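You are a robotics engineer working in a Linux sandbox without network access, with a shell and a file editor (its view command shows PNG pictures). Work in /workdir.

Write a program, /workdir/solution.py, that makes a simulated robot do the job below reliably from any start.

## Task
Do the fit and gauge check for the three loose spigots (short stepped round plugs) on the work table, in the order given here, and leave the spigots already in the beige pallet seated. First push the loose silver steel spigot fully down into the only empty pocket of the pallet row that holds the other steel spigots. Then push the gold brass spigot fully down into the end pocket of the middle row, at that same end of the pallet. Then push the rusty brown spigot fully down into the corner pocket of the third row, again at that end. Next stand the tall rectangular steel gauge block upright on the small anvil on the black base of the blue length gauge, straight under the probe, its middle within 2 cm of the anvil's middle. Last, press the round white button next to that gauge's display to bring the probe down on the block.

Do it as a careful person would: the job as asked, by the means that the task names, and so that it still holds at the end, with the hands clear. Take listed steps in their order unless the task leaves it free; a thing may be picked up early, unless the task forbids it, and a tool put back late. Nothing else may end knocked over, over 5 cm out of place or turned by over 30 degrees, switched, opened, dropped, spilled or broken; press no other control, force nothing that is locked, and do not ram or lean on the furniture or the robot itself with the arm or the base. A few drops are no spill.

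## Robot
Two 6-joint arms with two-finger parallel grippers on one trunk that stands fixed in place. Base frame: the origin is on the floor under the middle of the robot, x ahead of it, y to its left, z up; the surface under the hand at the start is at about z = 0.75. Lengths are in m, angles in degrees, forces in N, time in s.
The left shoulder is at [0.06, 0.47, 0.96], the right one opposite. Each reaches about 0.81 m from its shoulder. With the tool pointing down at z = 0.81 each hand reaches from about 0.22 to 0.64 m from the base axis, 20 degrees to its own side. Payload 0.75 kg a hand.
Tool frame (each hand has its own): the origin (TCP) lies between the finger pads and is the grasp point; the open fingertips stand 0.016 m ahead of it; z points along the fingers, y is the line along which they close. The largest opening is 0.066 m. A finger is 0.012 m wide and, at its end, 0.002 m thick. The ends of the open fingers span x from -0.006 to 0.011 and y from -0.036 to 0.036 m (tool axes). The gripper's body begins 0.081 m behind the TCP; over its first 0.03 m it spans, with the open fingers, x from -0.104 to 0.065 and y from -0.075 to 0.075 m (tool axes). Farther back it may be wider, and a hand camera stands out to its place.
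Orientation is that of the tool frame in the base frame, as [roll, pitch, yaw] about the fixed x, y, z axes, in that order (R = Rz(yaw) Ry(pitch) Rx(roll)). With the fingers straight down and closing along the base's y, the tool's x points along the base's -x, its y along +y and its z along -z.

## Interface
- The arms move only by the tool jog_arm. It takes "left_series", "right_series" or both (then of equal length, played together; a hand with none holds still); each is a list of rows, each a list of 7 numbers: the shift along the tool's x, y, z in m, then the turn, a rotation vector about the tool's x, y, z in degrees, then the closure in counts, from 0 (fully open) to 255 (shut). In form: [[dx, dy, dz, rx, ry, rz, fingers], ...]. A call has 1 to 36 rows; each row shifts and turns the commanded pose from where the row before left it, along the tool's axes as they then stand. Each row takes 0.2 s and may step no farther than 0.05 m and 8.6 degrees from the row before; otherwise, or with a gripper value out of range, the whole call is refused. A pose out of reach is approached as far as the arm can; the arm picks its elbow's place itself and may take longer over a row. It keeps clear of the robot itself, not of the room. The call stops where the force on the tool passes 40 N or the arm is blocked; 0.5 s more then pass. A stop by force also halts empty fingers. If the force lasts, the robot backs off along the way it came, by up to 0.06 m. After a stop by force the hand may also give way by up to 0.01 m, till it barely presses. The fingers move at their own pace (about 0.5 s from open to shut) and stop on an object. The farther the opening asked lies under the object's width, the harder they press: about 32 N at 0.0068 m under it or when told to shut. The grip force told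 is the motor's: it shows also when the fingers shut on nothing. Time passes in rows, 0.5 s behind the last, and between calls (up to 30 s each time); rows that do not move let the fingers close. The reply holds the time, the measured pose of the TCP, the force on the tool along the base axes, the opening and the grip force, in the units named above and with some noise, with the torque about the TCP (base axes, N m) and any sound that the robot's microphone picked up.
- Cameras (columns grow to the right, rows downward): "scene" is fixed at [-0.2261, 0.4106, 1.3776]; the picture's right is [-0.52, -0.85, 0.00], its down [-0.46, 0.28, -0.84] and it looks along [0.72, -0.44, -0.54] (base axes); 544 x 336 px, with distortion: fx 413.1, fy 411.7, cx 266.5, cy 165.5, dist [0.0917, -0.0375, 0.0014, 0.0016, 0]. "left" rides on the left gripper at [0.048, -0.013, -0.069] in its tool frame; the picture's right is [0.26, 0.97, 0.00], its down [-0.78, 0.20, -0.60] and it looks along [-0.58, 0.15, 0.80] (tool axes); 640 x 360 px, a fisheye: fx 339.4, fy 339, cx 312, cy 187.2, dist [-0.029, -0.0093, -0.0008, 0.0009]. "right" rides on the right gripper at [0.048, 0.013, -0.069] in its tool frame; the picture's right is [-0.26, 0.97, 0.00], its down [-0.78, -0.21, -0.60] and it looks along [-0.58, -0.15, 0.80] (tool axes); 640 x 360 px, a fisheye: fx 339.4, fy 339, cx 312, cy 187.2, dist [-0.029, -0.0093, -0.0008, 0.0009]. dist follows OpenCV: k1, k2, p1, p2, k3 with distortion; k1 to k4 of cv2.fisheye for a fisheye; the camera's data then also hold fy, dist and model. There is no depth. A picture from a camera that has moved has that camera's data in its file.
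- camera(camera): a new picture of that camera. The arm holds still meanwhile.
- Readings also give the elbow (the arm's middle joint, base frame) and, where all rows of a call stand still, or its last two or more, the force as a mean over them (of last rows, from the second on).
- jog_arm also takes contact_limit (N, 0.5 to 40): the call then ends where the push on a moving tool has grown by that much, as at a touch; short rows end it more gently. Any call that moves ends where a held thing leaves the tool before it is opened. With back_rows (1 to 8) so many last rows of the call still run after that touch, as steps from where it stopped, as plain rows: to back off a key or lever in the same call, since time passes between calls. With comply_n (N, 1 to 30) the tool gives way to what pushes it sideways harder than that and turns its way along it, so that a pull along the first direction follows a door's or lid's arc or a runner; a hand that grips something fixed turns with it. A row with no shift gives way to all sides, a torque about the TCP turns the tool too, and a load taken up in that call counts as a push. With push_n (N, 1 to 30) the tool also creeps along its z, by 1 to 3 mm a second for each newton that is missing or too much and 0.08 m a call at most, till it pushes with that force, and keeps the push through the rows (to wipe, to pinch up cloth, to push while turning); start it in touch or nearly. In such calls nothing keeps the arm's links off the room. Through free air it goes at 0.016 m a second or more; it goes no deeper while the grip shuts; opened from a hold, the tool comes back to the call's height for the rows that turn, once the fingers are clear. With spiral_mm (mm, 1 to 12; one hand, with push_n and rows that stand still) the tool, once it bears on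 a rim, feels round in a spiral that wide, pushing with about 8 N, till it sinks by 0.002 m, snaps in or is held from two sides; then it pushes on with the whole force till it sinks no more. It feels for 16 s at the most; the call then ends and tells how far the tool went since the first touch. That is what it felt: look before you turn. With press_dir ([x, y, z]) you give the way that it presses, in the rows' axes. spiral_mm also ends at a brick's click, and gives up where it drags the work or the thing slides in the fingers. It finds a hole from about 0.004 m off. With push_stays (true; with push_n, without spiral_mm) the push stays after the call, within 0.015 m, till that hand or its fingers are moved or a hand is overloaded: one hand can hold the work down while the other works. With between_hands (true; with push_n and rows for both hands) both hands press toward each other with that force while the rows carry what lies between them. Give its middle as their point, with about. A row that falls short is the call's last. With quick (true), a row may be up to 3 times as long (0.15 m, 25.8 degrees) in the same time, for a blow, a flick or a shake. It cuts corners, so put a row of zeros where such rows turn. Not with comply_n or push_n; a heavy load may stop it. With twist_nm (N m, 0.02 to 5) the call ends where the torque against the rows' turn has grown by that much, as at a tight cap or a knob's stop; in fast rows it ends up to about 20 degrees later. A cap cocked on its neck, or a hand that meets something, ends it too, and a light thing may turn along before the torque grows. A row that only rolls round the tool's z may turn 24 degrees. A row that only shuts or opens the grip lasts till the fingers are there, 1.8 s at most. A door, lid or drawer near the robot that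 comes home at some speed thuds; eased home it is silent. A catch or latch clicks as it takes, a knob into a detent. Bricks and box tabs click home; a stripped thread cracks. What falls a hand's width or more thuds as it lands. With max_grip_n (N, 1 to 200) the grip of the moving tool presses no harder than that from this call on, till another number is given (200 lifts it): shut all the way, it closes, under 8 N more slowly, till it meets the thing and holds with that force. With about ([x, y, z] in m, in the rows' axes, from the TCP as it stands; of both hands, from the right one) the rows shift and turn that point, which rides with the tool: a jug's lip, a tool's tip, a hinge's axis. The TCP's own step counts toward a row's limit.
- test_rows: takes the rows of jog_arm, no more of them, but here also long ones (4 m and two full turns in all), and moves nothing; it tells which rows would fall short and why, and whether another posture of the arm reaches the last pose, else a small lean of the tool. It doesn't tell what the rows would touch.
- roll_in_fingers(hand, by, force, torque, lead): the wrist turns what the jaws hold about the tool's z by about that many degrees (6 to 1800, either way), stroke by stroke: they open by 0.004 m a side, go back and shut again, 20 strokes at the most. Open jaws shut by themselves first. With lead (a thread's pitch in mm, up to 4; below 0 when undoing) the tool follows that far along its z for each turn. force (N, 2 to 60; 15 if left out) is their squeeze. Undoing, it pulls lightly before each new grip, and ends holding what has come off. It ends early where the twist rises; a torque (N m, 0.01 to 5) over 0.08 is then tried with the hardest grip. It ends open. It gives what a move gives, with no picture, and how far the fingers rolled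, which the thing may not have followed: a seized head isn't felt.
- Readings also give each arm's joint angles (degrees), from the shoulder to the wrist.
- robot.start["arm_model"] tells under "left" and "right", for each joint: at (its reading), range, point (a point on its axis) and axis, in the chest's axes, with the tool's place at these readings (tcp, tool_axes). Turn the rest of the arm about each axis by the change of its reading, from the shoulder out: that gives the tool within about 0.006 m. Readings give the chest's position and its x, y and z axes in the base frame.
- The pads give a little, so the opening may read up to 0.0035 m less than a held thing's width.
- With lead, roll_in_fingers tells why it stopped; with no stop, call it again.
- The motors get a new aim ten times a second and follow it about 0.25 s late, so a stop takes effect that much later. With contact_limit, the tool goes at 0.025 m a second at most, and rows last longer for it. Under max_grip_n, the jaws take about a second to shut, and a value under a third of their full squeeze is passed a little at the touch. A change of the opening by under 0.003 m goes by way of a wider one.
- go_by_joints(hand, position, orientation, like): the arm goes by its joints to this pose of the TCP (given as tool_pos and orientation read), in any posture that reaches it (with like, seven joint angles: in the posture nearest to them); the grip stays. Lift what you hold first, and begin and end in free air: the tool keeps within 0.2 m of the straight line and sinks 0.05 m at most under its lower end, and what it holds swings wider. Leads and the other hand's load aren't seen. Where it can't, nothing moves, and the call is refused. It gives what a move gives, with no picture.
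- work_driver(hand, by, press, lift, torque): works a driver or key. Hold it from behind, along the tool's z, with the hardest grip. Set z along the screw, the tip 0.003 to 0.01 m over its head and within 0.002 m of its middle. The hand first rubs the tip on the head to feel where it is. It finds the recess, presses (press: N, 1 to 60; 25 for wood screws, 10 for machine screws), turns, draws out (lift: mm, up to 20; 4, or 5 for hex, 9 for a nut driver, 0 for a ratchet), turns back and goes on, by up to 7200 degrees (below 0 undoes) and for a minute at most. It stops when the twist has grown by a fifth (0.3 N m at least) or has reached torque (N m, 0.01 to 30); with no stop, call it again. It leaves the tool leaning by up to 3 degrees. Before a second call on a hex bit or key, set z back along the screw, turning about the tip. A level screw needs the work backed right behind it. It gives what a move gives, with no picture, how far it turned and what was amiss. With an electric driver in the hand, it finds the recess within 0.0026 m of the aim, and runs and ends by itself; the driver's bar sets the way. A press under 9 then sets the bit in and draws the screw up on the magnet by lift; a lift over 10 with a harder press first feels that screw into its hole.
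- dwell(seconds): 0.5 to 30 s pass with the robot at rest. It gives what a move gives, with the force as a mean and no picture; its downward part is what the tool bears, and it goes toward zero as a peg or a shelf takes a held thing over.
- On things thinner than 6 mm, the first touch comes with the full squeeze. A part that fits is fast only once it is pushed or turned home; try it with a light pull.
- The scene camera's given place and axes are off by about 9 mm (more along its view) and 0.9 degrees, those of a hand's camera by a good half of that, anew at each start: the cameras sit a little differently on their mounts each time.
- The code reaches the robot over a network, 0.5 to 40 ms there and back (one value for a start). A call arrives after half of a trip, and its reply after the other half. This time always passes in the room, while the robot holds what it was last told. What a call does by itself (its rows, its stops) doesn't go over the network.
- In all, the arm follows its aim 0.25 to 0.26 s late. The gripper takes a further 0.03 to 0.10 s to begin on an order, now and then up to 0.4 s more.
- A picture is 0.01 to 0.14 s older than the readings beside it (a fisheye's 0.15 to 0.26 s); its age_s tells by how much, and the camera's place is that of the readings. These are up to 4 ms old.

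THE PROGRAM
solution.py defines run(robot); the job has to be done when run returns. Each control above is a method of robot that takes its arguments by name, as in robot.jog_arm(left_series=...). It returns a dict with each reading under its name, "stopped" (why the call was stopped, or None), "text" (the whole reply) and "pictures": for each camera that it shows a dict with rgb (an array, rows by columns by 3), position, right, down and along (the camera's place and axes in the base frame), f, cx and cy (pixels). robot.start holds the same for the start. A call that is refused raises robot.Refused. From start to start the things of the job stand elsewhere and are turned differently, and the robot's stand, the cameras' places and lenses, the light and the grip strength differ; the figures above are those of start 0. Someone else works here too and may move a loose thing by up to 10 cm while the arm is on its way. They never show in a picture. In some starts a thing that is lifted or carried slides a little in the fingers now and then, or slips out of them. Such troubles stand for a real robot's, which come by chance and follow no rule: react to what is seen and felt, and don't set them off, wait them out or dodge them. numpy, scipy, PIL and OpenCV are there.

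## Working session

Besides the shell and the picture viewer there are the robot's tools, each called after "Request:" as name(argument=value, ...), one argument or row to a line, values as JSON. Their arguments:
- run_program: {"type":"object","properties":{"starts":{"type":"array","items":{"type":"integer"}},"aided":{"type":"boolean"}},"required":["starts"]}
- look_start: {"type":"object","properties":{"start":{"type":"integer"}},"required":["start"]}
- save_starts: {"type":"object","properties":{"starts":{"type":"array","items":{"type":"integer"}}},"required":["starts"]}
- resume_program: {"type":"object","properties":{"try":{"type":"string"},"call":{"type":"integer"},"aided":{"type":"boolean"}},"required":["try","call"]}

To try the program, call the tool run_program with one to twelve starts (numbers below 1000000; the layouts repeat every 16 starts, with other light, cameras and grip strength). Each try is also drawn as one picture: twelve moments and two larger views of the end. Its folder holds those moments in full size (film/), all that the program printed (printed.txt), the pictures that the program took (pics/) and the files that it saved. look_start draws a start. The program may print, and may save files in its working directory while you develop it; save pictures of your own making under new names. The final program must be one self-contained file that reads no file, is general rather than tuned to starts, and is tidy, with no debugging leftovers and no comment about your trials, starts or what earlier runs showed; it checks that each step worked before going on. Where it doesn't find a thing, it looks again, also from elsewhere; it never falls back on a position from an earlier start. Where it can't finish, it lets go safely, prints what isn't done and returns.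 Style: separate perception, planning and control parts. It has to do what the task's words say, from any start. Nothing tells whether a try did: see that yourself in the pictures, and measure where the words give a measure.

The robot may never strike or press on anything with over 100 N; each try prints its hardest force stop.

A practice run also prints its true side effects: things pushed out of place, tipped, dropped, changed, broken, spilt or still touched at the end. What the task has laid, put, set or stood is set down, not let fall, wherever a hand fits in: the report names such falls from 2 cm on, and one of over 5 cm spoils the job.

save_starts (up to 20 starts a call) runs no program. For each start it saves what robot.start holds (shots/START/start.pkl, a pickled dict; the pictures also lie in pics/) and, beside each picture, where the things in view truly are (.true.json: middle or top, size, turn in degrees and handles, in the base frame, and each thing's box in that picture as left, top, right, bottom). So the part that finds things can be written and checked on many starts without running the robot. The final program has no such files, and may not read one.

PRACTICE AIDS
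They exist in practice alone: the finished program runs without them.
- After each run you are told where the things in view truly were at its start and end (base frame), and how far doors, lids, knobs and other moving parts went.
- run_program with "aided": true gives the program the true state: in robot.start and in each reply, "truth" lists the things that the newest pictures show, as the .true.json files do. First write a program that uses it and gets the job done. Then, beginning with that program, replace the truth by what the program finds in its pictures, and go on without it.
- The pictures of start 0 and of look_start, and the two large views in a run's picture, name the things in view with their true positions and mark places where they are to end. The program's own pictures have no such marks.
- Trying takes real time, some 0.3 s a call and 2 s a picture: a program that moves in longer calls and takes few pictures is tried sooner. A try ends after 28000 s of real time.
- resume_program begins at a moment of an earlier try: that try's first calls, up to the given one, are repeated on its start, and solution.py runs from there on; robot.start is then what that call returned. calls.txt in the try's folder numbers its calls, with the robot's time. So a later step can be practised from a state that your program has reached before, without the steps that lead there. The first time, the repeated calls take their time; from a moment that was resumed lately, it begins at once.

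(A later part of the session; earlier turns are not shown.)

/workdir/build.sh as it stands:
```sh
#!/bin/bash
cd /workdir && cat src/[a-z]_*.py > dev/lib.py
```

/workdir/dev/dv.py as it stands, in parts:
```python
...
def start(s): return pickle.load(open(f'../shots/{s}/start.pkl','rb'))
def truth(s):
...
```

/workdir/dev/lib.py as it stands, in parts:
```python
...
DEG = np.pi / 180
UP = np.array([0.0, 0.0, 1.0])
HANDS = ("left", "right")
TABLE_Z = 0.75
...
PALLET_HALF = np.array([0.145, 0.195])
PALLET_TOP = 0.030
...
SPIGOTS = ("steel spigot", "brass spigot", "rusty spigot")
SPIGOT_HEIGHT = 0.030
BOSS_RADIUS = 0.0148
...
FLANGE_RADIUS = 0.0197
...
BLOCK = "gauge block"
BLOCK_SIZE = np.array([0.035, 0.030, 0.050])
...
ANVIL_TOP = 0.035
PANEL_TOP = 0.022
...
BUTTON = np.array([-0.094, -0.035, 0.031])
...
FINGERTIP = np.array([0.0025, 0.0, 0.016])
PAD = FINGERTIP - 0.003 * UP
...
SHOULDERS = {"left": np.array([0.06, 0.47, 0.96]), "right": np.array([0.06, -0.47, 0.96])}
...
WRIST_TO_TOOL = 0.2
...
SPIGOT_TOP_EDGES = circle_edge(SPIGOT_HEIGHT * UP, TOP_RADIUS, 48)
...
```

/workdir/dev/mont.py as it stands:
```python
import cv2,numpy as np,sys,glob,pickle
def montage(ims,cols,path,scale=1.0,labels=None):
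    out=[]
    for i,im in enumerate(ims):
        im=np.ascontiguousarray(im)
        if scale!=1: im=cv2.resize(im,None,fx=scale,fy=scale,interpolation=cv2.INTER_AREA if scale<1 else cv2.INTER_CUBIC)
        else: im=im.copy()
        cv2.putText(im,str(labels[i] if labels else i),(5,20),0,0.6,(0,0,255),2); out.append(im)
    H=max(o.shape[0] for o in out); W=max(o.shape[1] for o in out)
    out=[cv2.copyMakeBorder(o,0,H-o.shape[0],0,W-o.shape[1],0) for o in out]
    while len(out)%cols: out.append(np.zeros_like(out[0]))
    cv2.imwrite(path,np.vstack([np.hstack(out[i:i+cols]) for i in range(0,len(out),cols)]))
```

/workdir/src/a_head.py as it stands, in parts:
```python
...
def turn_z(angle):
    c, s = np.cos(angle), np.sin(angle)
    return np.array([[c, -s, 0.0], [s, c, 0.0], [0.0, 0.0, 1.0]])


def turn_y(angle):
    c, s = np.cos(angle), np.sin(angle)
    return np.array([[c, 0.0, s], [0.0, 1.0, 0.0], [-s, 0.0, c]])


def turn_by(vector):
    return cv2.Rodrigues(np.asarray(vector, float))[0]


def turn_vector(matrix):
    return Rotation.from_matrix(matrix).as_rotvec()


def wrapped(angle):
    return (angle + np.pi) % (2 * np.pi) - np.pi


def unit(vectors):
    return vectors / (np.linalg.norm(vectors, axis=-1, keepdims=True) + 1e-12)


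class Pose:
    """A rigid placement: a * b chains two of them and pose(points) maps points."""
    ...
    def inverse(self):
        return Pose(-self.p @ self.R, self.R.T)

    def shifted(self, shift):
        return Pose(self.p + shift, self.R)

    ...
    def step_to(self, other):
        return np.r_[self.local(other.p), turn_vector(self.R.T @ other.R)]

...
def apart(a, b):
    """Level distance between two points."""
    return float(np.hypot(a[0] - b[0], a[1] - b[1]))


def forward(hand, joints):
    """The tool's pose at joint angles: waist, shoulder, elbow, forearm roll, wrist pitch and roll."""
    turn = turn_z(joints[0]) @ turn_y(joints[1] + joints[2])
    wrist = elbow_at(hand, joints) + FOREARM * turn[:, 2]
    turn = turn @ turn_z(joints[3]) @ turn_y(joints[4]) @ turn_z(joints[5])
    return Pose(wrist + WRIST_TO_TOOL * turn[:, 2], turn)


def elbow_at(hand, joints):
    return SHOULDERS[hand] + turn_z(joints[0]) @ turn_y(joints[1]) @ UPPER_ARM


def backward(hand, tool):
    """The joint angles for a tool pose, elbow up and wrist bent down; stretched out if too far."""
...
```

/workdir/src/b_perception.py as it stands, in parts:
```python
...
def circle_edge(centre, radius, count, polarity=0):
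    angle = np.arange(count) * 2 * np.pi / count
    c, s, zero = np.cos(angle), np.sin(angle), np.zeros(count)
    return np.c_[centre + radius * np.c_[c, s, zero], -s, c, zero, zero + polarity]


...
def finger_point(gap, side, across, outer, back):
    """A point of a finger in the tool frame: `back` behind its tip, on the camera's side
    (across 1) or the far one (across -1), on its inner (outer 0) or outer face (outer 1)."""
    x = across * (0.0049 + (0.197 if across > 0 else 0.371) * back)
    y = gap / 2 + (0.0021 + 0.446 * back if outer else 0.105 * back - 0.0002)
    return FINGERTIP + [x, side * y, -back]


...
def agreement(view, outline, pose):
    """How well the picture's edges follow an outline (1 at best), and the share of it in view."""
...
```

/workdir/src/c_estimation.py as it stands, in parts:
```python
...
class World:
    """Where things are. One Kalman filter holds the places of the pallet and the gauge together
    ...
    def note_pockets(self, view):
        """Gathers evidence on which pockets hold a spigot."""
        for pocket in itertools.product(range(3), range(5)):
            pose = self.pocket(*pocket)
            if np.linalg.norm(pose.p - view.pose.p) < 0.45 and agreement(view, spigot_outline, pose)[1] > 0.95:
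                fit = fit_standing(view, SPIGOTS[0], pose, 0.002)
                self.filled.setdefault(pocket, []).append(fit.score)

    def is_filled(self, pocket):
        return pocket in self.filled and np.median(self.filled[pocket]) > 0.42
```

```bash
cd /workdir/src && python3 - <<'E'
s=open('c_estimation.py').read()
s=s.replace('''            if np.linalg.norm(pose.p - view.pose.p) < 0.45 and agreement(view, spigot_outline, pose)[1] > 0.95:
''','''            if unit(view.pose.p - pose.p)[2] > 0.55 and agreement(view, spigot_outline, pose)[1] > 0.9:
''').replace("np.median(self.filled[pocket]) > 0.42","np.median(self.filled[pocket]) > 0.38")
open('c_estimation.py','w').write(s)
E
cat > d_planning.py <<'E'
# ======================================================================================
# Planning
# ======================================================================================

JOINT_RANGE = np.array([(-150, 150), (-95, 66), (36, 170), (-150, 150), (12, 118), (-168, 168)]) * DEG
HOVER = 0.07
Grasp = namedtuple("Grasp", "cost hand pick place")


def box_points(low, high, step=0.015):
    axes = [np.linspace(a, b, max(2, round((b - a) / step) + 1)) for a, b in zip(low, high)]
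    points = np.array(list(itertools.product(*axes)))
    return points[(np.isclose(points, low) | np.isclose(points, high)).any(1)]


def gripper_points(gap):
    """Points on the gripper in the tool frame; the last 12 mm of the fingers are left out."""
    fingers = [finger_point(gap, *corner) for corner in
               itertools.product((-1, 1), (-1, 0, 1), (0, 1), (0.012, 0.02, 0.028, 0.036))]
    knuckles = [box_points((-0.025, gap / 2 + 0.005, -0.065), (0.028, gap / 2 + 0.035, -0.025)) * (1, side, 1)
                for side in (-1, 1)]
    rail = box_points((-0.033, -0.075, -0.095), (0.033, 0.075, -0.065))
    camera = box_points((0.04, -0.025, -0.105), (0.065, 0.025, -0.072), 0.01)
    bracket = [(x, y, z) for y in (-0.03, -0.01, 0.01, 0.03) for x, z in
               ((-0.05, -0.083), (-0.068, -0.083), (-0.086, -0.083), (-0.104, -0.083), (-0.115, -0.105),
                (-0.1, -0.125), (-0.08, -0.14), (-0.06, -0.14))]
    return np.vstack([fingers, *knuckles, rail, camera, bracket])


def part_points(name):
    if name == BLOCK:
        return box_points(BLOCK_SIZE * (-0.5, -0.5, 0), BLOCK_SIZE * (0.5, 0.5, 1), 0.01)
    return np.vstack([circle_edge((0, 0, 0), FLANGE_RADIUS, 16), SPIGOT_TOP_EDGES[::4]])[:, :3]


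def width_of(name):
    return BLOCK_SIZE[0] if name == BLOCK else 2 * BOSS_RADIUS


def open_gap(name):
    return width_of(name) + 0.02


class Room:
    """Everything that one hand has to keep clear of, as upright boxes with rounded corners."""

    def __init__(self, world, hand, without=None):
        self.hand, self.boxes, self.fragile = hand, [], []
        self.add(Pose(), (-2, -2, 0), (2, 2, TABLE_Z))
        self.add(Pose(), (-0.25, -0.63, 0), (0.18, 0.63, 0.835))
        for other in HANDS:
            self.add(Pose(SHOULDERS[other]), (-0.08, -0.08, -0.2), (0.08, 0.08, 0.05), 0.08)
            if other != hand:
                self.add(Pose(SHOULDERS[other]), (-0.2, -0.08, 0.1), (0.32, 0.08, 0.5))
        if "pallet" in world.found:
            self.add(world.place("pallet"), (*-PALLET_HALF, 0), (*PALLET_HALF, PALLET_TOP))
            for pocket in filter(world.is_filled, world.filled):
                self.add_part(SPIGOTS[0], world.pocket(*pocket))
        if "gauge" in world.found:
            self.add_gauge(world.place("gauge"))
        for name, pose in world.parts.items():
            if name != without:
                self.add_part(name, pose)
        self.centres, self.turns, self.halves, self.rounding = map(np.array, zip(*self.boxes))

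    def add(self, frame, low, high, rounding=0.0):
        low, high = np.array(low), np.array(high)
        self.boxes.append((frame((low + high) / 2), frame.R, (high - low) / 2, rounding))

    def add_part(self, name, pose):
        if name == BLOCK:
            self.add(pose, BLOCK_SIZE * (-0.5, -0.5, 0), BLOCK_SIZE * (0.5, 0.5, 1))
        else:
            self.add(pose, (-0.016, -0.016, 0), (0.016, 0.016, SPIGOT_HEIGHT), 0.016)
        self.fragile.append(pose.p)

    def add_gauge(self, gauge):
        for low, high in (((-0.06, -0.065, 0), (0.13, 0.065, ANVIL_TOP)),       # base
                          ((-0.125, -0.06, 0), (-0.06, 0.06, PANEL_TOP)),       # display panel
                          (BUTTON - (0.011, 0.011, 0.02), BUTTON + (0.011, 0.011, 0)),
                          ((-0.004, -0.004, 0.145), (0.004, 0.004, 0.19)),      # probe
                          ((-0.025, -0.022, 0.185), (0.025, 0.022, 0.35)),      # head
                          ((0.025, -0.03, 0.21), (0.12, 0.03, 0.38)),           # the head's arm
                          ((0.075, -0.02, 0), (0.115, 0.02, 0.38)),             # column
                          ((-0.125, -0.47, 0), (0.07, -0.125, 0.06)),           # control box
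                          ((-0.1, -0.47, 0), (0.07, -0.145, 0.1)),              # its controls
                          ((-0.12, 0.07, 0), (0.0, 0.24, 0.035)),               # fixture plate
                          ((0.07, -0.8, 0), (0.4, -0.3, 0.4))):                 # press
            self.add(gauge, low, high)
        self.fragile.append(gauge(BUTTON))

    def distances(self, points):
        """Each point's distance from the nearest box, below zero inside one."""
        q = np.abs((points[None] - self.centres[:, None]) @ self.turns) - self.halves[:, None]
        rounding = self.rounding[:, None]
        x, y = q[..., 0] + rounding, q[..., 1] + rounding
        level = np.hypot(np.maximum(x, 0), np.maximum(y, 0)) + np.minimum(np.maximum(x, y), 0) - rounding
        return (np.hypot(np.maximum(level, 0), np.maximum(q[..., 2], 0))
                + np.minimum(np.maximum(level, q[..., 2]), 0)).min(0)

    def clearance(self, tool, body):
        """The least distance to the room from the forearm, the wrist and the body's points."""
        wrist = tool(-WRIST_TO_TOOL * UP)
        links = np.vstack([np.linspace(tool(-0.13 * UP), wrist, 4),
                           np.linspace(wrist, elbow_at(self.hand, backward(self.hand, tool)), 10)[1:8]])
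        distances = self.distances(np.vstack([links, tool(body)]))
        return min(distances[:len(links)].min() - 0.04, distances[len(links):].min())


def posture_cost(hand, tool):
    """How awkward a pose is for the arm: near its limits, stretched out or with a straight wrist."""
    joints = backward(hand, tool)
    slack = np.minimum(joints - JOINT_RANGE[:, 0], JOINT_RANGE[:, 1] - joints)
    if slack.min() < 0:
        return np.inf
    return (np.maximum(1 - slack / (18 * DEG), 0) ** 2).sum() + 0.1 * joints[3] ** 2 + 0.03 * joints[5] ** 2


def pose_cost(room, tool, body, least=0.004, ample=0.02):
    cost = posture_cost(room.hand, tool)
    if cost == np.inf:
        return cost
    clearance = room.clearance(tool, body)
    return np.inf if clearance < least else cost + 3 * max(1 - clearance / ample, 0) ** 2


def bearing(hand, point):
    return np.arctan2(point[1] - SHOULDERS[hand][1], point[0] - SHOULDERS[hand][0])


def aimed(azimuth, tilt, spin):
    """Tool axes with the fingers tilted from straight down toward an azimuth, spun about themselves."""
    return turn_z(azimuth) @ turn_y(np.pi - tilt) @ turn_z(spin)


def placed(turn, point, goal):
    """The tool pose with these axes that has one of its points at the goal."""
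    return Pose(goal - turn @ point, turn)


def parked(hand):
    return Pose(SHOULDERS[hand] + (0.2, 0, 0.13), aimed(0, 0, 0))


def straight(start, end, stride=0.01):
    turn = turn_vector(start.R.T @ end.R)
    count = int(max(np.linalg.norm(end.p - start.p) / stride, np.linalg.norm(turn) / (4 * DEG))) + 1
    return [Pose(start.p + t * (end.p - start.p), start.R @ turn_by(t * turn))
            for t in np.linspace(0, 1, count + 1)[1:]]


def swing(hand, start, end):
    """The poses on the way when all joints turn evenly."""
    a, b = backward(hand, start), backward(hand, end)
    count = int(np.linalg.norm((b - a) * (0.55, 0.55, 0.45, 0.25, 0.25, 0.22)) / 0.028) + 1
    return [forward(hand, joints) for joints in np.linspace(a, b, count + 1)[1:]]


def plan_route(room, start, end, body):
    """Legs through free air from one pose to another, or None."""
    hand = room.hand
    wanted = min(0.025, room.clearance(start, body) - 0.003, room.clearance(end, body) - 0.003)

    def withdrawn(tool, up, back):
        return tool.shifted(up * UP - back * turn_z(bearing(hand, tool.p))[:, 0])

    options = [[]]
    for up, back in ((0.05, 0), (0.03, 0.05), (0.1, 0), (0.08, 0.08), (0.16, 0.05), (0.1, 0.16)):
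        a, b = withdrawn(start, up, back), withdrawn(end, up, back)
        options += [[b], [a], [a, b]]
    options += [[*stops[:1], parked(hand), *stops[1:]] for stops in options[::3]]
    for stops in options:
        if all(posture_cost(hand, stop) < np.inf for stop in stops):
            legs = [swing(hand, a, b) for a, b in zip([start] + stops, stops + [end])]
            if all(room.clearance(tool, body) >= wanted for leg in legs for tool in leg):
                return legs
    return None


def plan_viewpoint(room, camera, target, distance, spin, body):
    """A pose from which the hand's camera (a pose in the tool frame) sees the target from above,
    with the hand spun by about `spin`; or None."""
    sight = camera.R @ unit(np.array([0.0, -0.2, 1.0]))
    options = []
    for offset, tilt, roll, far in itertools.product((-30, 0, 30), (0, 12, 24, 36, 48), range(-150, 151, 30),
                                                     (1, 1.25, 1.6)):
        turn = aimed(bearing(room.hand, target) + offset * DEG, tilt * DEG, roll * DEG)
        tool = placed(turn, camera.p + far * distance * sight, target)
        steepness = -(turn @ sight)[2]
        cost = (posture_cost(room.hand, tool) + 4 * (1 - steepness) + 2 * (far - 1)
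                + wrapped((roll - offset) * DEG - spin) ** 2)
        if steepness > 0.5 and cost < np.inf:
            options.append((cost, tool))
    options.sort(key=lambda option: option[0])
    return next((tool for _, tool in options if room.clearance(tool, body) > 0.035), None)


def plan_carry(room, start, end, body, foot):
    """Legs that carry a part low and upright from one raised pose to another, if possible not
    over other things; or None. foot is the part's foot in the tool frame."""
    hand, a, b = room.hand, start(foot), end(foot)
    twist = np.arctan2(*(end.R @ start.R.T)[[1, 0], 0])
    wanted = min(0.012, room.clearance(start, body) - 0.003, room.clearance(end, body) - 0.003)
    across = np.cross(UP, unit((b - a) * (1, 1, 0)))
    options = []
    for share, side, lift in itertools.product((0.25, 0.5, 0.75), (0, -0.04, 0.04, -0.08, 0.08, -0.13, 0.13),
                                               (0, 0.012, 0.025, 0.05)):
        middle = a + share * (b - a) + side * across
        corners = [a] + [np.r_[p[:2], max(a[2], b[2]) + lift] for p in (a, middle, b)] + [b]
        track = np.vstack([np.linspace(corners[1], corners[2], 12), np.linspace(corners[2], corners[3], 12)])
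        passing = min(np.hypot(*(track - point)[:, :2].T).min() for point in room.fragile)
        cost = (apart(a, middle) + apart(middle, b) + 8 * lift + 10 * max(0.045 - passing, 0)
                + 0.01 * abs(share - 0.5))
        options.append((cost, share, corners))
    options.sort(key=lambda option: option[0])
    for _, share, corners in options[:50]:
        stops = [start] + [placed(turn_z(t * twist) @ start.R, foot, corner)
                           for t, corner in zip((0, share, 1), corners[1:4])] + [end]
        legs = [straight(p, q, 0.015) for p, q in zip(stops, stops[1:]) if np.abs(p.step_to(q)).max() > 0.001]
        tools = [start] + [tool for leg in legs for tool in leg]
        joints = np.array([backward(hand, tool) for tool in tools])
        if ((joints > JOINT_RANGE[:, 0] - 3 * DEG).all() and (joints < JOINT_RANGE[:, 1] + 3 * DEG).all()
                and np.abs(np.diff(joints, axis=0)).max(initial=0) < 25 * DEG
                and all(room.clearance(tool, body) >= wanted for tool in tools)):
            return legs
    return None


def grip_point(name, pose):
    return pose((0.03 if name == BLOCK else 0.016) * UP)


def carry_height(world, goal):
    """How far over its goal a part is carried in: just over the pallet or the gauge's base."""
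    if apart(goal.p, world.place("gauge").p) < 0.05:
        return 0.01
    return TABLE_Z + PALLET_TOP + 0.012 - goal.p[2]


def plan_grasp(world, name, pose, goal, busy_hand=None, keep_yaw=False):
    """The best way for either hand to take a part from its pose to the goal in one go, or None.
    The part may end at any yaw unless keep_yaw is set."""
    body, lift = gripper_points(open_gap(name)), carry_height(world, goal)
    rooms = {hand: Room(world, hand, name) for hand in HANDS}
    tilts = (0, 10, 20, 28, 35, 42, 46, 50, 54) if name == BLOCK else (0, 10, 18, 25, 32, 38, 44)
    grasps = []
    for hand, tilt, spin in itertools.product(HANDS, np.array(tilts) * DEG, (0, np.pi)):
        def options(at, azimuths, above):
            tools = [placed(aimed(azimuth, tilt, spin), PAD, grip_point(name, at)) for azimuth in azimuths]
            costs = [pose_cost(rooms[hand], tool, body) for tool in tools]
            costs = [cost + 0.5 * pose_cost(rooms[hand], tool.shifted(above * UP), body) if cost < np.inf else cost
                     for cost, tool in zip(costs, tools)]
            return sorted((entry for entry in zip(costs, azimuths, tools) if entry[0] < np.inf),
                          key=lambda entry: entry[0])[:5]

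        faces = np.arange(4) * np.pi / 2
        fan = np.array([0, -12, 12, -20, 20, -30, 30, -45, 45, -60, 60, -80, 80]) * DEG
        places = options(goal, goal.yaw + faces if keep_yaw else bearing(hand, goal.p) + fan, lift)
        picks = places and options(pose, pose.yaw + faces if name == BLOCK else bearing(hand, pose.p) + fan, HOVER)
        for pick, place in itertools.product(picks, places):
            cost = (pick[0] + place[0] + 2 * tilt ** 2 + 0.1 * wrapped(place[1] - pick[1]) ** 2
                    + 0.5 * (busy_hand not in (None, hand)))
            grasps.append(Grasp(cost, hand, pick[2], place[2]))
    for grasp in sorted(grasps, key=lambda grasp: grasp.cost)[:25]:
        grip, end = grasp.pick.inverse() * pose, grasp.place.shifted(lift * UP)
        load = np.vstack([gripper_points(width_of(name)), grip(part_points(name))])
        if plan_carry(rooms[grasp.hand], grasp.pick.shifted(0.03 * UP), end, load, grip.p):
            return grasp
    return None


def plan_press(world, busy_hand):
    """The hand and the pose with which shut fingers best touch the gauge's button, or None."""
    gauge, body, options = world.place("gauge"), gripper_points(0), []
    for hand in HANDS:
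        room = Room(world, hand)
        for offset, tilt, spin in itertools.product(range(-60, 61, 15), (0, 10, 20, 30, 40), (0, np.pi)):
            turn = aimed(bearing(hand, gauge(BUTTON)) + offset * DEG, tilt * DEG, spin)
            tool = placed(turn, FINGERTIP, gauge(BUTTON))
            cost = (pose_cost(room, tool.shifted(0.015 * UP), body, 0.012, 0.025)
                    + pose_cost(room, tool.shifted(0.05 * UP), body, 0.012, 0.03)
                    + (tilt * DEG) ** 2 + 0.5 * (hand != busy_hand))
            probe_way = np.hypot(*(tool(body) - gauge.p)[:, :2].T).min()
            if cost < np.inf and probe_way > 0.02:
                options.append((cost, hand, tool))
    return min(options, key=lambda option: option[0])[1:] if options else None


E
../build.sh; cd ../dev; cat > t4.py <<'E'
from dv import *
def mkworld(s):
    st=start(s); T=truth(s); w=World(st)
    for k in('pallet','gauge'): w.state[w.slot[k]]=*T[k].p[:2],T[k].yaw; w.found.add(k)
    for n in SPIGOTS+(BLOCK,): w.parts[n]=T[n]
    for c in range(1,5): w.filled[(0,c)]=[1]
    return w,T
def desc(hand,tool,w,name):
    z=tool.R[:,2]; j=backward(hand,tool)/DEG; return 'tilt %2.0f j %s cl %.0f'%(np.arccos(-z[2])/DEG,np.round(j).astype(int).tolist(),Room(w,hand,name).clearance(tool,gripper_points(open_gap(name)))*1e3)
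if __name__=='__main__':
  for s in range(16):
    w,T=mkworld(s); busy=None; print('---',s)
    for i,n in enumerate(SPIGOTS+(BLOCK,)):
        goal=w.pocket(i,0) if i<3 else w.place('gauge')*Pose((-.006,0,ANVIL_TOP))
        t=time.time(); g=plan_grasp(w,n,w.parts[n],goal,busy)
        if g is None: print(n[:5],'NONE %.1fs'%(time.time()-t))
        else: busy=g.hand; print(n[:5],g.hand[0],'%.1f'%g.cost,desc(g.hand,g.pick,w,n),'|',desc(g.hand,g.place,w,n),'%.1fs'%(time.time()-t))
        del w.parts[n]
        if i<3: w.filled[(i,0)]=[1]
        else: w.parts[n]=goal
    p=plan_press(w,busy); print('press',p and (p[0],desc(*p,w,SPIGOTS[0])))
E
python3 t4.py
```

```text
--- 0
steel l 0.4 tilt  0 j [-36, 46, 72, 0, 61, 0] cl 24 | tilt  0 j [-35, 16, 125, 0, 38, 0] cl 12 0.5s
brass l 0.4 tilt  0 j [-49, 32, 100, 0, 47, 0] cl 25 | tilt  0 j [-29, 24, 112, 0, 45, 12] cl 12 0.5s
rusty l 0.4 tilt  0 j [-47, 44, 78, 0, 58, 0] cl 22 | tilt  0 j [-24, 36, 89, 0, 55, 12] cl 12 0.5s
gauge l 5.9 tilt 50 j [-42, 64, 50, -42, 95, -53] cl 10 | tilt 50 j [-20, 56, 60, -50, 26, -116] cl 10 1.6s
press ('left', 'tilt 30 j [-29, 51, 65, -15, 36, 28] cl 14')
--- 1
steel r 0.4 tilt  0 j [41, 37, 90, 0, 52, -12] cl 25 | tilt  0 j [64, 44, 73, 0, 63, 12] cl 12 0.7s
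brass r 0.5 tilt  0 j [57, 26, 112, 0, 42, 20] cl 22 | tilt  0 j [58, 51, 59, 0, 69, 12] cl 12 0.7s
rusty r 1.0 tilt 10 j [40, 22, 122, 8, 28, -29] cl 24 | tilt 10 j [50, 56, 50, 0, 64, 0] cl 11 0.6s
gauge NONE 0.2s
press ('right', 'tilt 10 j [14, 39, 83, 10, 51, 126] cl 10')
--- 2
steel r 0.5 tilt  0 j [42, 35, 94, 0, 50, 12] cl 25 | tilt  0 j [60, 52, 57, 0, 70, 20] cl 12 0.8s
brass r 0.8 tilt 10 j [48, 22, 122, 8, 28, -29] cl 24 | tilt 10 j [55, 52, 58, 0, 60, 0] cl 11 0.6s
rusty r 1.9 tilt 25 j [23, 18, 135, 52, 31, -122] cl 21 | tilt 25 j [48, 55, 55, 0, 45, 0] cl 9 0.3s
gauge r 3.3 tilt 46 j [53, 43, 93, -63, 51, -60] cl 20 | tilt 46 j [26, 51, 68, -46, 26, -118] cl 11 0.1s
press ('right', 'tilt 10 j [17, 52, 59, 8, 63, 129] cl 9')
--- 3
steel r 0.4 tilt  0 j [41, 27, 110, 0, 43, -30] cl 23 | tilt  0 j [58, 29, 103, 0, 49, -12] cl 12 0.6s
brass r 0.5 tilt  0 j [42, 11, 140, 0, 29, 20] cl 17 | tilt  0 j [50, 35, 92, 0, 54, 20] cl 12 0.4s
rusty r 0.4 tilt  0 j [23, 15, 133, 0, 32, 0] cl 21 | tilt  0 j [42, 46, 70, 0, 64, 12] cl 12 0.4s
gauge r 4.1 tilt 50 j [40, 23, 149, -134, 44, -7] cl 10 | tilt 50 j [28, 42, 87, -76, 30, -77] cl 15 0.5s
press ('right', 'tilt 10 j [14, 39, 83, 10, 51, 126] cl 10')
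--- 4
steel r 0.4 tilt  0 j [43, 28, 109, 0, 43, -12] cl 25 | tilt  0 j [63, 41, 79, 0, 60, 12] cl 12 0.6s
brass r 0.4 tilt  0 j [56, 31, 102, 0, 47, -20] cl 23 | tilt  0 j [57, 48, 66, 0, 66, -12] cl 12 0.7s
rusty r 0.9 tilt 10 j [41, 15, 134, 18, 25, -66] cl 23 | tilt 10 j [48, 52, 57, 3, 60, -14] cl 11 0.7s
gauge r 3.5 tilt 50 j [60, 31, 123, -45, 66, -24] cl 10 | tilt 50 j [28, 42, 87, -76, 30, -77] cl 15 0.2s
press ('right', 'tilt 10 j [14, 39, 83, 10, 51, 126] cl 10')
--- 5
steel r 0.5 tilt  0 j [22, 30, 105, 0, 45, -60] cl 25 | tilt  0 j [55, 22, 114, 0, 43, -20] cl 12 0.6s
brass r 0.4 tilt  0 j [30, 16, 131, 0, 33, -12] cl 25 | tilt  0 j [47, 28, 104, 0, 48, 0] cl 12 0.6s
rusty r 0.5 tilt  0 j [9, 8, 145, 0, 26, -12] cl 25 | tilt  0 j [38, 38, 84, 0, 57, 12] cl 12 0.5s
gauge r 3.8 tilt 50 j [30, 29, 130, -104, 41, -27] cl 10 | tilt 50 j [28, 42, 87, -76, 30, -77] cl 15 0.2s
press ('right', 'tilt 10 j [14, 39, 83, 10, 51, 126] cl 10')
--- 6
steel r 1.0 tilt 18 j [43, 47, 73, 6, 43, -17] cl 22 | tilt 18 j [63, 50, 64, 0, 48, 0] cl 10 0.7s
brass r 1.6 tilt 25 j [55, 34, 102, -33, 27, 63] cl 21 | tilt 25 j [58, 53, 60, 0, 42, 0] cl 9 0.7s
rusty l 2.1 tilt 25 j [-67, 57, 55, 0, 43, 0] cl 21 | tilt 25 j [-40, 44, 78, -10, 34, 21] cl 9 0.6s
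gauge r 4.1 tilt 46 j [50, 33, 113, -72, 47, -46] cl 20 | tilt 46 j [30, 54, 60, -40, 29, -125] cl 10 0.1s
press ('right', 'tilt 30 j [28, 43, 80, -19, 29, 33] cl 15')
--- 7
steel r 0.4 tilt  0 j [46, 37, 91, 0, 52, -12] cl 24 | tilt  0 j [64, 43, 75, 0, 62, 0] cl 12 0.6s
brass r 0.4 tilt  0 j [56, 33, 99, 0, 48, -12] cl 24 | tilt  0 j [58, 50, 62, 0, 68, -12] cl 12 0.7s
rusty r 1.3 tilt 10 j [50, 21, 122, 17, 37, -99] cl 17 | tilt 10 j [49, 55, 52, 2, 63, -14] cl 11 0.4s
gauge r 3.8 tilt 50 j [40, 42, 98, -9, 90, -8] cl 10 | tilt 50 j [28, 42, 87, -76, 30, -77] cl 15 0.2s
press ('right', 'tilt 10 j [14, 39, 83, 10, 51, 126] cl 10')
--- 8
steel r 0.4 tilt  0 j [44, 42, 81, 0, 57, -30] cl 20 | tilt  0 j [59, 48, 66, 0, 66, -12] cl 12 0.8s
brass r 0.7 tilt 10 j [52, 32, 101, 6, 37, -26] cl 20 | tilt 10 j [53, 48, 66, 3, 56, -14] cl 11 0.9s
rusty r 1.5 tilt 18 j [37, 21, 124, 33, 27, -81] cl 22 | tilt 18 j [47, 56, 52, 0, 54, 0] cl 10 0.5s
gauge r 4.0 tilt 50 j [55, 43, 96, -60, 62, -48] cl 10 | tilt 50 j [34, 59, 54, -45, 28, -121] cl 16 0.1s
press ('right', 'tilt 30 j [32, 47, 73, -17, 32, 30] cl 15')
--- 9
steel l 0.4 tilt  0 j [-24, 31, 104, 0, 46, 0] cl 25 | tilt  0 j [-8, 10, 136, 0, 34, 12] cl 12 0.5s
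brass l 0.4 tilt  0 j [-33, 24, 116, 0, 40, -12] cl 25 | tilt  0 j [-7, 19, 121, 0, 40, 12] cl 12 0.5s
rusty l 0.4 tilt  0 j [-51, 33, 98, 0, 48, -20] cl 25 | tilt  0 j [-5, 31, 97, 0, 51, 20] cl 12 0.6s
gauge l 4.6 tilt 50 j [-42, 38, 107, 126, 21, 38] cl 10 | tilt 50 j [-24, 48, 75, 65, 22, 99] cl 17 0.2s
press ('left', 'tilt 20 j [-22, 47, 70, -8, 44, 22] cl 15')
--- 10
steel r 0.4 tilt  0 j [34, 25, 114, 0, 41, -12] cl 21 | tilt  0 j [58, 29, 102, 0, 49, 12] cl 12 0.6s
brass r 0.4 tilt  0 j [42, 15, 133, 0, 32, 0] cl 25 | tilt  0 j [51, 35, 91, 0, 54, 0] cl 12 0.5s
rusty r 0.5 tilt  0 j [22, 9, 144, 0, 27, -12] cl 25 | tilt  0 j [43, 46, 69, 0, 65, 12] cl 12 0.5s
gauge r 3.8 tilt 50 j [48, 33, 118, -89, 43, -39] cl 9 | tilt 50 j [28, 42, 87, -76, 30, -77] cl 15 0.2s
press ('right', 'tilt 10 j [14, 39, 83, 10, 51, 126] cl 10')
--- 11
steel l 0.4 tilt  0 j [-39, 47, 71, 0, 62, 0] cl 25 | tilt  0 j [-28, 14, 128, 0, 37, 12] cl 12 0.4s
brass l 0.4 tilt  0 j [-51, 26, 112, 0, 42, -12] cl 25 | tilt  0 j [-23, 22, 114, 0, 43, 12] cl 12 0.5s
rusty l 0.4 tilt  0 j [-59, 42, 81, 0, 57, -12] cl 25 | tilt  0 j [-19, 35, 91, 0, 54, 20] cl 12 0.5s
gauge l 3.7 tilt 50 j [-62, 39, 104, 64, 59, 44] cl 10 | tilt 50 j [-32, 56, 60, 50, 26, 116] cl 16 0.1s
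press ('left', 'tilt 30 j [-29, 51, 65, -15, 36, 28] cl 14')
--- 12
steel r 0.4 tilt  0 j [22, 24, 115, 0, 40, 12] cl 22 | tilt  0 j [54, 22, 115, 0, 43, 20] cl 12 0.5s
brass r 0.4 tilt  0 j [41, 18, 129, 0, 34, -20] cl 19 | tilt  0 j [47, 28, 104, 0, 48, -12] cl 12 0.5s
rusty r 0.4 tilt  0 j [27, 11, 141, 0, 28, 0] cl 25 | tilt  0 j [38, 38, 85, 0, 57, 12] cl 12 0.5s
gauge NONE 1.1s
press ('right', 'tilt 10 j [14, 39, 83, 10, 51, 126] cl 10')
--- 13
steel r 0.5 tilt  0 j [43, 40, 85, 0, 55, 0] cl 25 | tilt  0 j [60, 53, 56, 0, 71, 12] cl 12 0.8s
brass r 0.7 tilt 10 j [54, 34, 98, 0, 38, 0] cl 22 | tilt 10 j [55, 53, 56, 0, 61, 0] cl 11 0.8s
rusty r 2.0 tilt 25 j [41, 22, 127, -53, 26, 103] cl 21 | tilt 25 j [48, 56, 54, 0, 45, 0] cl 9 0.4s
gauge r 3.9 tilt 50 j [33, 53, 73, -29, 96, -30] cl 10 | tilt 50 j [21, 48, 76, -67, 32, -89] cl 13 0.2s
press ('right', 'tilt 20 j [17, 43, 79, -21, 48, -116] cl 16')
--- 14
steel r 0.5 tilt  0 j [31, 27, 111, 0, 42, 0] cl 25 | tilt  0 j [49, 53, 57, 0, 71, 12] cl 12 0.7s
brass r 0.5 tilt  0 j [52, 32, 101, 0, 47, 0] cl 25 | tilt  0 j [42, 52, 57, 0, 71, -12] cl 12 0.5s
rusty r 0.7 tilt  0 j [46, 22, 120, 0, 38, -12] cl 25 | tilt  0 j [33, 55, 51, 0, 74, -30] cl 12 0.5s
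gauge r 3.4 tilt 46 j [53, 35, 110, -30, 75, -23] cl 20 | tilt 46 j [5, 15, 141, -107, 34, -33] cl 10 0.2s
press ('right', 'tilt 20 j [6, 10, 141, -41, 30, -69] cl 16')
--- 15
steel r 1.3 tilt 18 j [46, 43, 81, 7, 39, -18] cl 22 | tilt 18 j [64, 56, 51, 0, 55, 0] cl 10 0.7s
brass l 1.2 tilt 10 j [-52, 50, 67, -6, 55, 35] cl 19 | tilt 10 j [-46, 36, 89, -5, 46, 25] cl 11 0.7s
rusty l 4.2 tilt 44 j [-58, 63, 51, -25, 25, 34] cl 17 | tilt 44 j [-26, 50, 75, -54, 56, 106] cl 5 0.3s
gauge r 4.1 tilt 46 j [53, 38, 103, -72, 44, -57] cl 20 | tilt 46 j [30, 54, 60, -40, 29, -125] cl 10 0.1s
press ('right', 'tilt 30 j [28, 43, 80, -19, 29, 33] cl 15')
```

```bash
cd /workdir; ls -la . src dev runs; cat build.sh; cat src/a_head.py
```

```text
.:
total 52
drwxr-xr-x  9 agent agent 4096 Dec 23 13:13 .
drwxr-xr-x 22 root  root  4096 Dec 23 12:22 ..
-rwxr-xr-x  1 agent agent   59 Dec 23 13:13 build.sh
drwxr-xr-x  2 agent agent 4096 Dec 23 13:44 dev
drwxr-xr-x  2 agent agent 4096 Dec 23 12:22 pics
drwxr-xr-x  9 agent agent 4096 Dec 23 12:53 runs
drwxr-xr-x 18 agent agent 4096 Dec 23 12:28 shots
-rw-r--r--  1 agent agent 4129 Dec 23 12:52 solution.py
drwxr-xr-x  2 agent agent 4096 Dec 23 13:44 src
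drwxr-xr-x  3 agent agent 4096 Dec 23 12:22 start0
-rw-r--r--  1 agent agent  612 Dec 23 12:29 tools_show.py
drwxr-xr-x  2 agent agent 4096 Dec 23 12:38 v

dev:
total 60336
drwxr-xr-x 2 agent agent     4096 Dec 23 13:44 .
drwxr-xr-x 9 agent agent     4096 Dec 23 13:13 ..
-rw-r--r-- 1 agent agent      863 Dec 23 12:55 X.pkl
-rw-r--r-- 1 agent agent      777 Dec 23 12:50 c2.py
-rw-r--r-- 1 agent agent     2420 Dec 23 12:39 cal.py
-rw-r--r-- 1 agent agent     2027 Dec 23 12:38 cam.py
-rw-r--r-- 1 agent agent     2317 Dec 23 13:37 dv.py
-rw-r--r-- 1 agent agent     1136 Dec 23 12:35 e1.py
-rw-r--r-- 1 agent agent     2035 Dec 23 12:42 e2.py
-rw-r--r-- 1 agent agent     1952 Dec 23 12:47 e3.py
-rw-r--r-- 1 agent agent      428 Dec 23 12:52 e4.py
-rw-r--r-- 1 agent agent     2265 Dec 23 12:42 explib.py
-rw-r--r-- 1 agent agent      898 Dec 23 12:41 fr.py
-rw-r--r-- 1 agent agent      634 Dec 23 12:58 fr2.py
-rw-r--r-- 1 agent agent     2724 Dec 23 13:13 fshape.py
-rw-r--r-- 1 agent agent     1138 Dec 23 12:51 g2.py
-rw-r--r-- 1 agent agent      792 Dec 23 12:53 g3.py
-rw-r--r-- 1 agent agent     1623 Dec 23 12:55 g4.py
-rw-r--r-- 1 agent agent      369 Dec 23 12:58 g5.py
-rw-r--r-- 1 agent agent     1980 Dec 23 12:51 geo.py
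-rw-r--r-- 1 agent agent     1436 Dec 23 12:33 kin.py
-rw-r--r-- 1 agent agent    47441 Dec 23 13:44 lib.py
-rw-r--r-- 1 agent agent      928 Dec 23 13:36 mkviews.py
-rw-r--r-- 1 agent agent      710 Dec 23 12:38 mont.py
-rw-r--r-- 1 agent agent      713 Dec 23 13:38 q.py
-rw-r--r-- 1 agent agent      354 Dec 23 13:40 t1.py
-rw-r--r-- 1 agent agent     1854 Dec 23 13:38 t2.py
-rw-r--r-- 1 agent agent     1666 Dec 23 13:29 t3.py
-rw-r--r-- 1 agent agent     1152 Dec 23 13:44 t4.py
-rw-r--r-- 1 agent agent     4094 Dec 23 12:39 trk.py
-rw-r--r-- 1 agent agent 61608836 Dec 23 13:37 views.pkl

runs:
total 36
drwxr-xr-x 9 agent agent 4096 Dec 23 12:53 .
drwxr-xr-x 9 agent agent 4096 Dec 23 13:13 ..
drwxr-xr-x 4 agent agent 4096 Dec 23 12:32 002_start0
drwxr-xr-x 4 agent agent 4096 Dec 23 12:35 003_start0
drwxr-xr-x 4 agent agent 4096 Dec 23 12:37 004_start0
drwxr-xr-x 4 agent agent 4096 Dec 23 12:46 005_start1
drwxr-xr-x 4 agent agent 4096 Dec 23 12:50 006_start10
drwxr-xr-x 4 agent agent 4096 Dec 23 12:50 006_start11
drwxr-xr-x 4 agent agent 4096 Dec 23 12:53 007_start7

src:
total 60
drwxr-xr-x 2 agent agent  4096 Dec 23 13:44 .
drwxr-xr-x 9 agent agent  4096 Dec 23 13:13 ..
-rw-r--r-- 1 agent agent  5556 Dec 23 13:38 a_head.py
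-rw-r--r-- 1 agent agent 18896 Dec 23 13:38 b_perception.py
-rw-r--r-- 1 agent agent  7972 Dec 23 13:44 c_estimation.py
-rw-r--r-- 1 agent agent 15017 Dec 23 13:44 d_planning.py
#!/bin/bash
cd /workdir && cat src/[a-z]_*.py > dev/lib.py
"""Fit and gauge check: seat three spigots in the pallet, then measure the gauge block.

The file has five parts:
  geometry    poses and the dimensions of the things
  perception  finds outlines of known shapes in camera pictures
  estimation  keeps the places of the things and the arms' calibration up to date
  planning    kinematics, clearances, and the choice of grasps, viewpoints and paths
  control     moves the arms and runs the steps of the job, checking each one
Lengths are in metres and angles in radians, unless they are multiplied by DEG.
"""
import itertools
from collections import namedtuple

import cv2
import numpy as np
from scipy.spatial.transform import Rotation

# ======================================================================================
# Geometry
# ======================================================================================

DEG = np.pi / 180
UP = np.array([0.0, 0.0, 1.0])
HANDS = ("left", "right")
TABLE_Z = 0.75

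# Every thing's own frame has its origin at its foot. The pallet's and the gauge's x axes
# point from their front to their back; the gauge's origin lies under the anvil.
PALLET_HALF = np.array([0.145, 0.195])
PALLET_TOP = 0.030
POCKET_ROWS = (-0.100, -0.032, 0.062)
POCKET_COLUMNS = (-0.144, -0.072, 0.0, 0.072, 0.144)
POCKET_HALF = 0.023
POCKET_FLOOR = 0.0175

SPIGOTS = ("steel spigot", "brass spigot", "rusty spigot")
SPIGOT_HEIGHT = 0.030
BOSS_RADIUS = 0.0148
TOP_RADIUS = 0.0144
FLANGE_RADIUS = 0.0197
FLANGE_HEIGHT = 0.0068

BLOCK = "gauge block"
BLOCK_SIZE = np.array([0.035, 0.030, 0.050])
LABEL_HALF = (0.0122, 0.004)

ANVIL_TOP = 0.035
PANEL_TOP = 0.022
DISPLAY_CENTRE = (-0.094, 0.022)
DISPLAY_HALF = (0.0145, 0.0322)
BUTTON = np.array([-0.094, -0.035, 0.031])
BUTTON_RADIUS = 0.011

FINGERTIP = np.array([0.0025, 0.0, 0.016])
PAD = FINGERTIP - 0.003 * UP
FULL_GAP = 0.066

SHOULDERS = {"left": np.array([0.06, 0.47, 0.96]), "right": np.array([0.06, -0.47, 0.96])}
UPPER_ARM = np.array([0.06, 0.0, 0.3])
FOREARM = 0.3
WRIST_TO_TOOL = 0.2


def turn_z(angle):
    c, s = np.cos(angle), np.sin(angle)
    return np.array([[c, -s, 0.0], [s, c, 0.0], [0.0, 0.0, 1.0]])


def turn_y(angle):
    c, s = np.cos(angle), np.sin(angle)
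    return np.array([[c, 0.0, s], [0.0, 1.0, 0.0], [-s, 0.0, c]])


def turn_by(vector):
    return cv2.Rodrigues(np.asarray(vector, float))[0]


def turn_vector(matrix):
    return Rotation.from_matrix(matrix).as_rotvec()


def wrapped(angle):
    return (angle + np.pi) % (2 * np.pi) - np.pi


def unit(vectors):
    return vectors / (np.linalg.norm(vectors, axis=-1, keepdims=True) + 1e-12)


class Pose:
    """A rigid placement: a * b chains two of them and pose(points) maps points."""

    def __init__(self, p=(0.0, 0.0, 0.0), R=None):
        self.p = np.array(p, float)
        self.R = np.eye(3) if R is None else R

    @staticmethod
    def standing(x, y, yaw, z=TABLE_Z):
        return Pose((x, y, z), turn_z(yaw))

    def __mul__(self, other):
        return Pose(self(other.p), self.R @ other.R)

    def __call__(self, points):
        return np.asarray(points, float) @ self.R.T + self.p

    def local(self, points):
        return (np.asarray(points, float) - self.p) @ self.R

    def inverse(self):
        return Pose(-self.p @ self.R, self.R.T)

    def shifted(self, shift):
        return Pose(self.p + shift, self.R)

    def stepped(self, step):
        """The pose after a shift and a turn (six numbers) along its own axes."""
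        return Pose(self(step[:3]), self.R @ turn_by(step[3:]))

    def step_to(self, other):
        return np.r_[self.local(other.p), turn_vector(self.R.T @ other.R)]

    @property
    def yaw(self):
        return np.arctan2(self.R[1, 0], self.R[0, 0])

    @property
    def lean(self):
        return np.arccos(np.clip(self.R[2, 2], -1, 1))


def spread(xy, z, lean, yaw):
    """Covariance of a pose step from its standard deviations."""
    return np.diag(np.square([xy, xy, z, lean, lean, yaw]))


def apart(a, b):
    """Level distance between two points."""
    return float(np.hypot(a[0] - b[0], a[1] - b[1]))


def forward(hand, joints):
    """The tool's pose at joint angles: waist, shoulder, elbow, forearm roll, wrist pitch and roll."""
    turn = turn_z(joints[0]) @ turn_y(joints[1] + joints[2])
    wrist = elbow_at(hand, joints) + FOREARM * turn[:, 2]
    turn = turn @ turn_z(joints[3]) @ turn_y(joints[4]) @ turn_z(joints[5])
    return Pose(wrist + WRIST_TO_TOOL * turn[:, 2], turn)


def elbow_at(hand, joints):
    return SHOULDERS[hand] + turn_z(joints[0]) @ turn_y(joints[1]) @ UPPER_ARM


def backward(hand, tool):
    """The joint angles for a tool pose, elbow up and wrist bent down; stretched out if too far."""
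    wrist = tool(-WRIST_TO_TOOL * UP) - SHOULDERS[hand]
    upper, crank = np.linalg.norm(UPPER_ARM), np.arctan2(UPPER_ARM[0], UPPER_ARM[2])
    bend = np.arccos(np.clip((wrist @ wrist - upper ** 2 - FOREARM ** 2) / (2 * upper * FOREARM), -1, 1))
    waist = np.arctan2(wrist[1], wrist[0])
    rise = (np.arctan2(np.hypot(wrist[0], wrist[1]), wrist[2])
            - np.arctan2(FOREARM * np.sin(bend), upper + FOREARM * np.cos(bend)))
    m = (turn_z(waist) @ turn_y(rise + bend)).T @ tool.R
    return np.array([waist, rise - crank, bend + crank, np.arctan2(m[1, 2], m[0, 2]),
                     np.arccos(np.clip(m[2, 2], -1, 1)), np.arctan2(m[2, 1], -m[2, 0])])


def tool_reading(reply, hand):
    turn = Rotation.from_euler("xyz", reply[hand + "_orientation"], degrees=True)
    return Pose(reply[hand + "_tool_pos"], turn.as_matrix())
```

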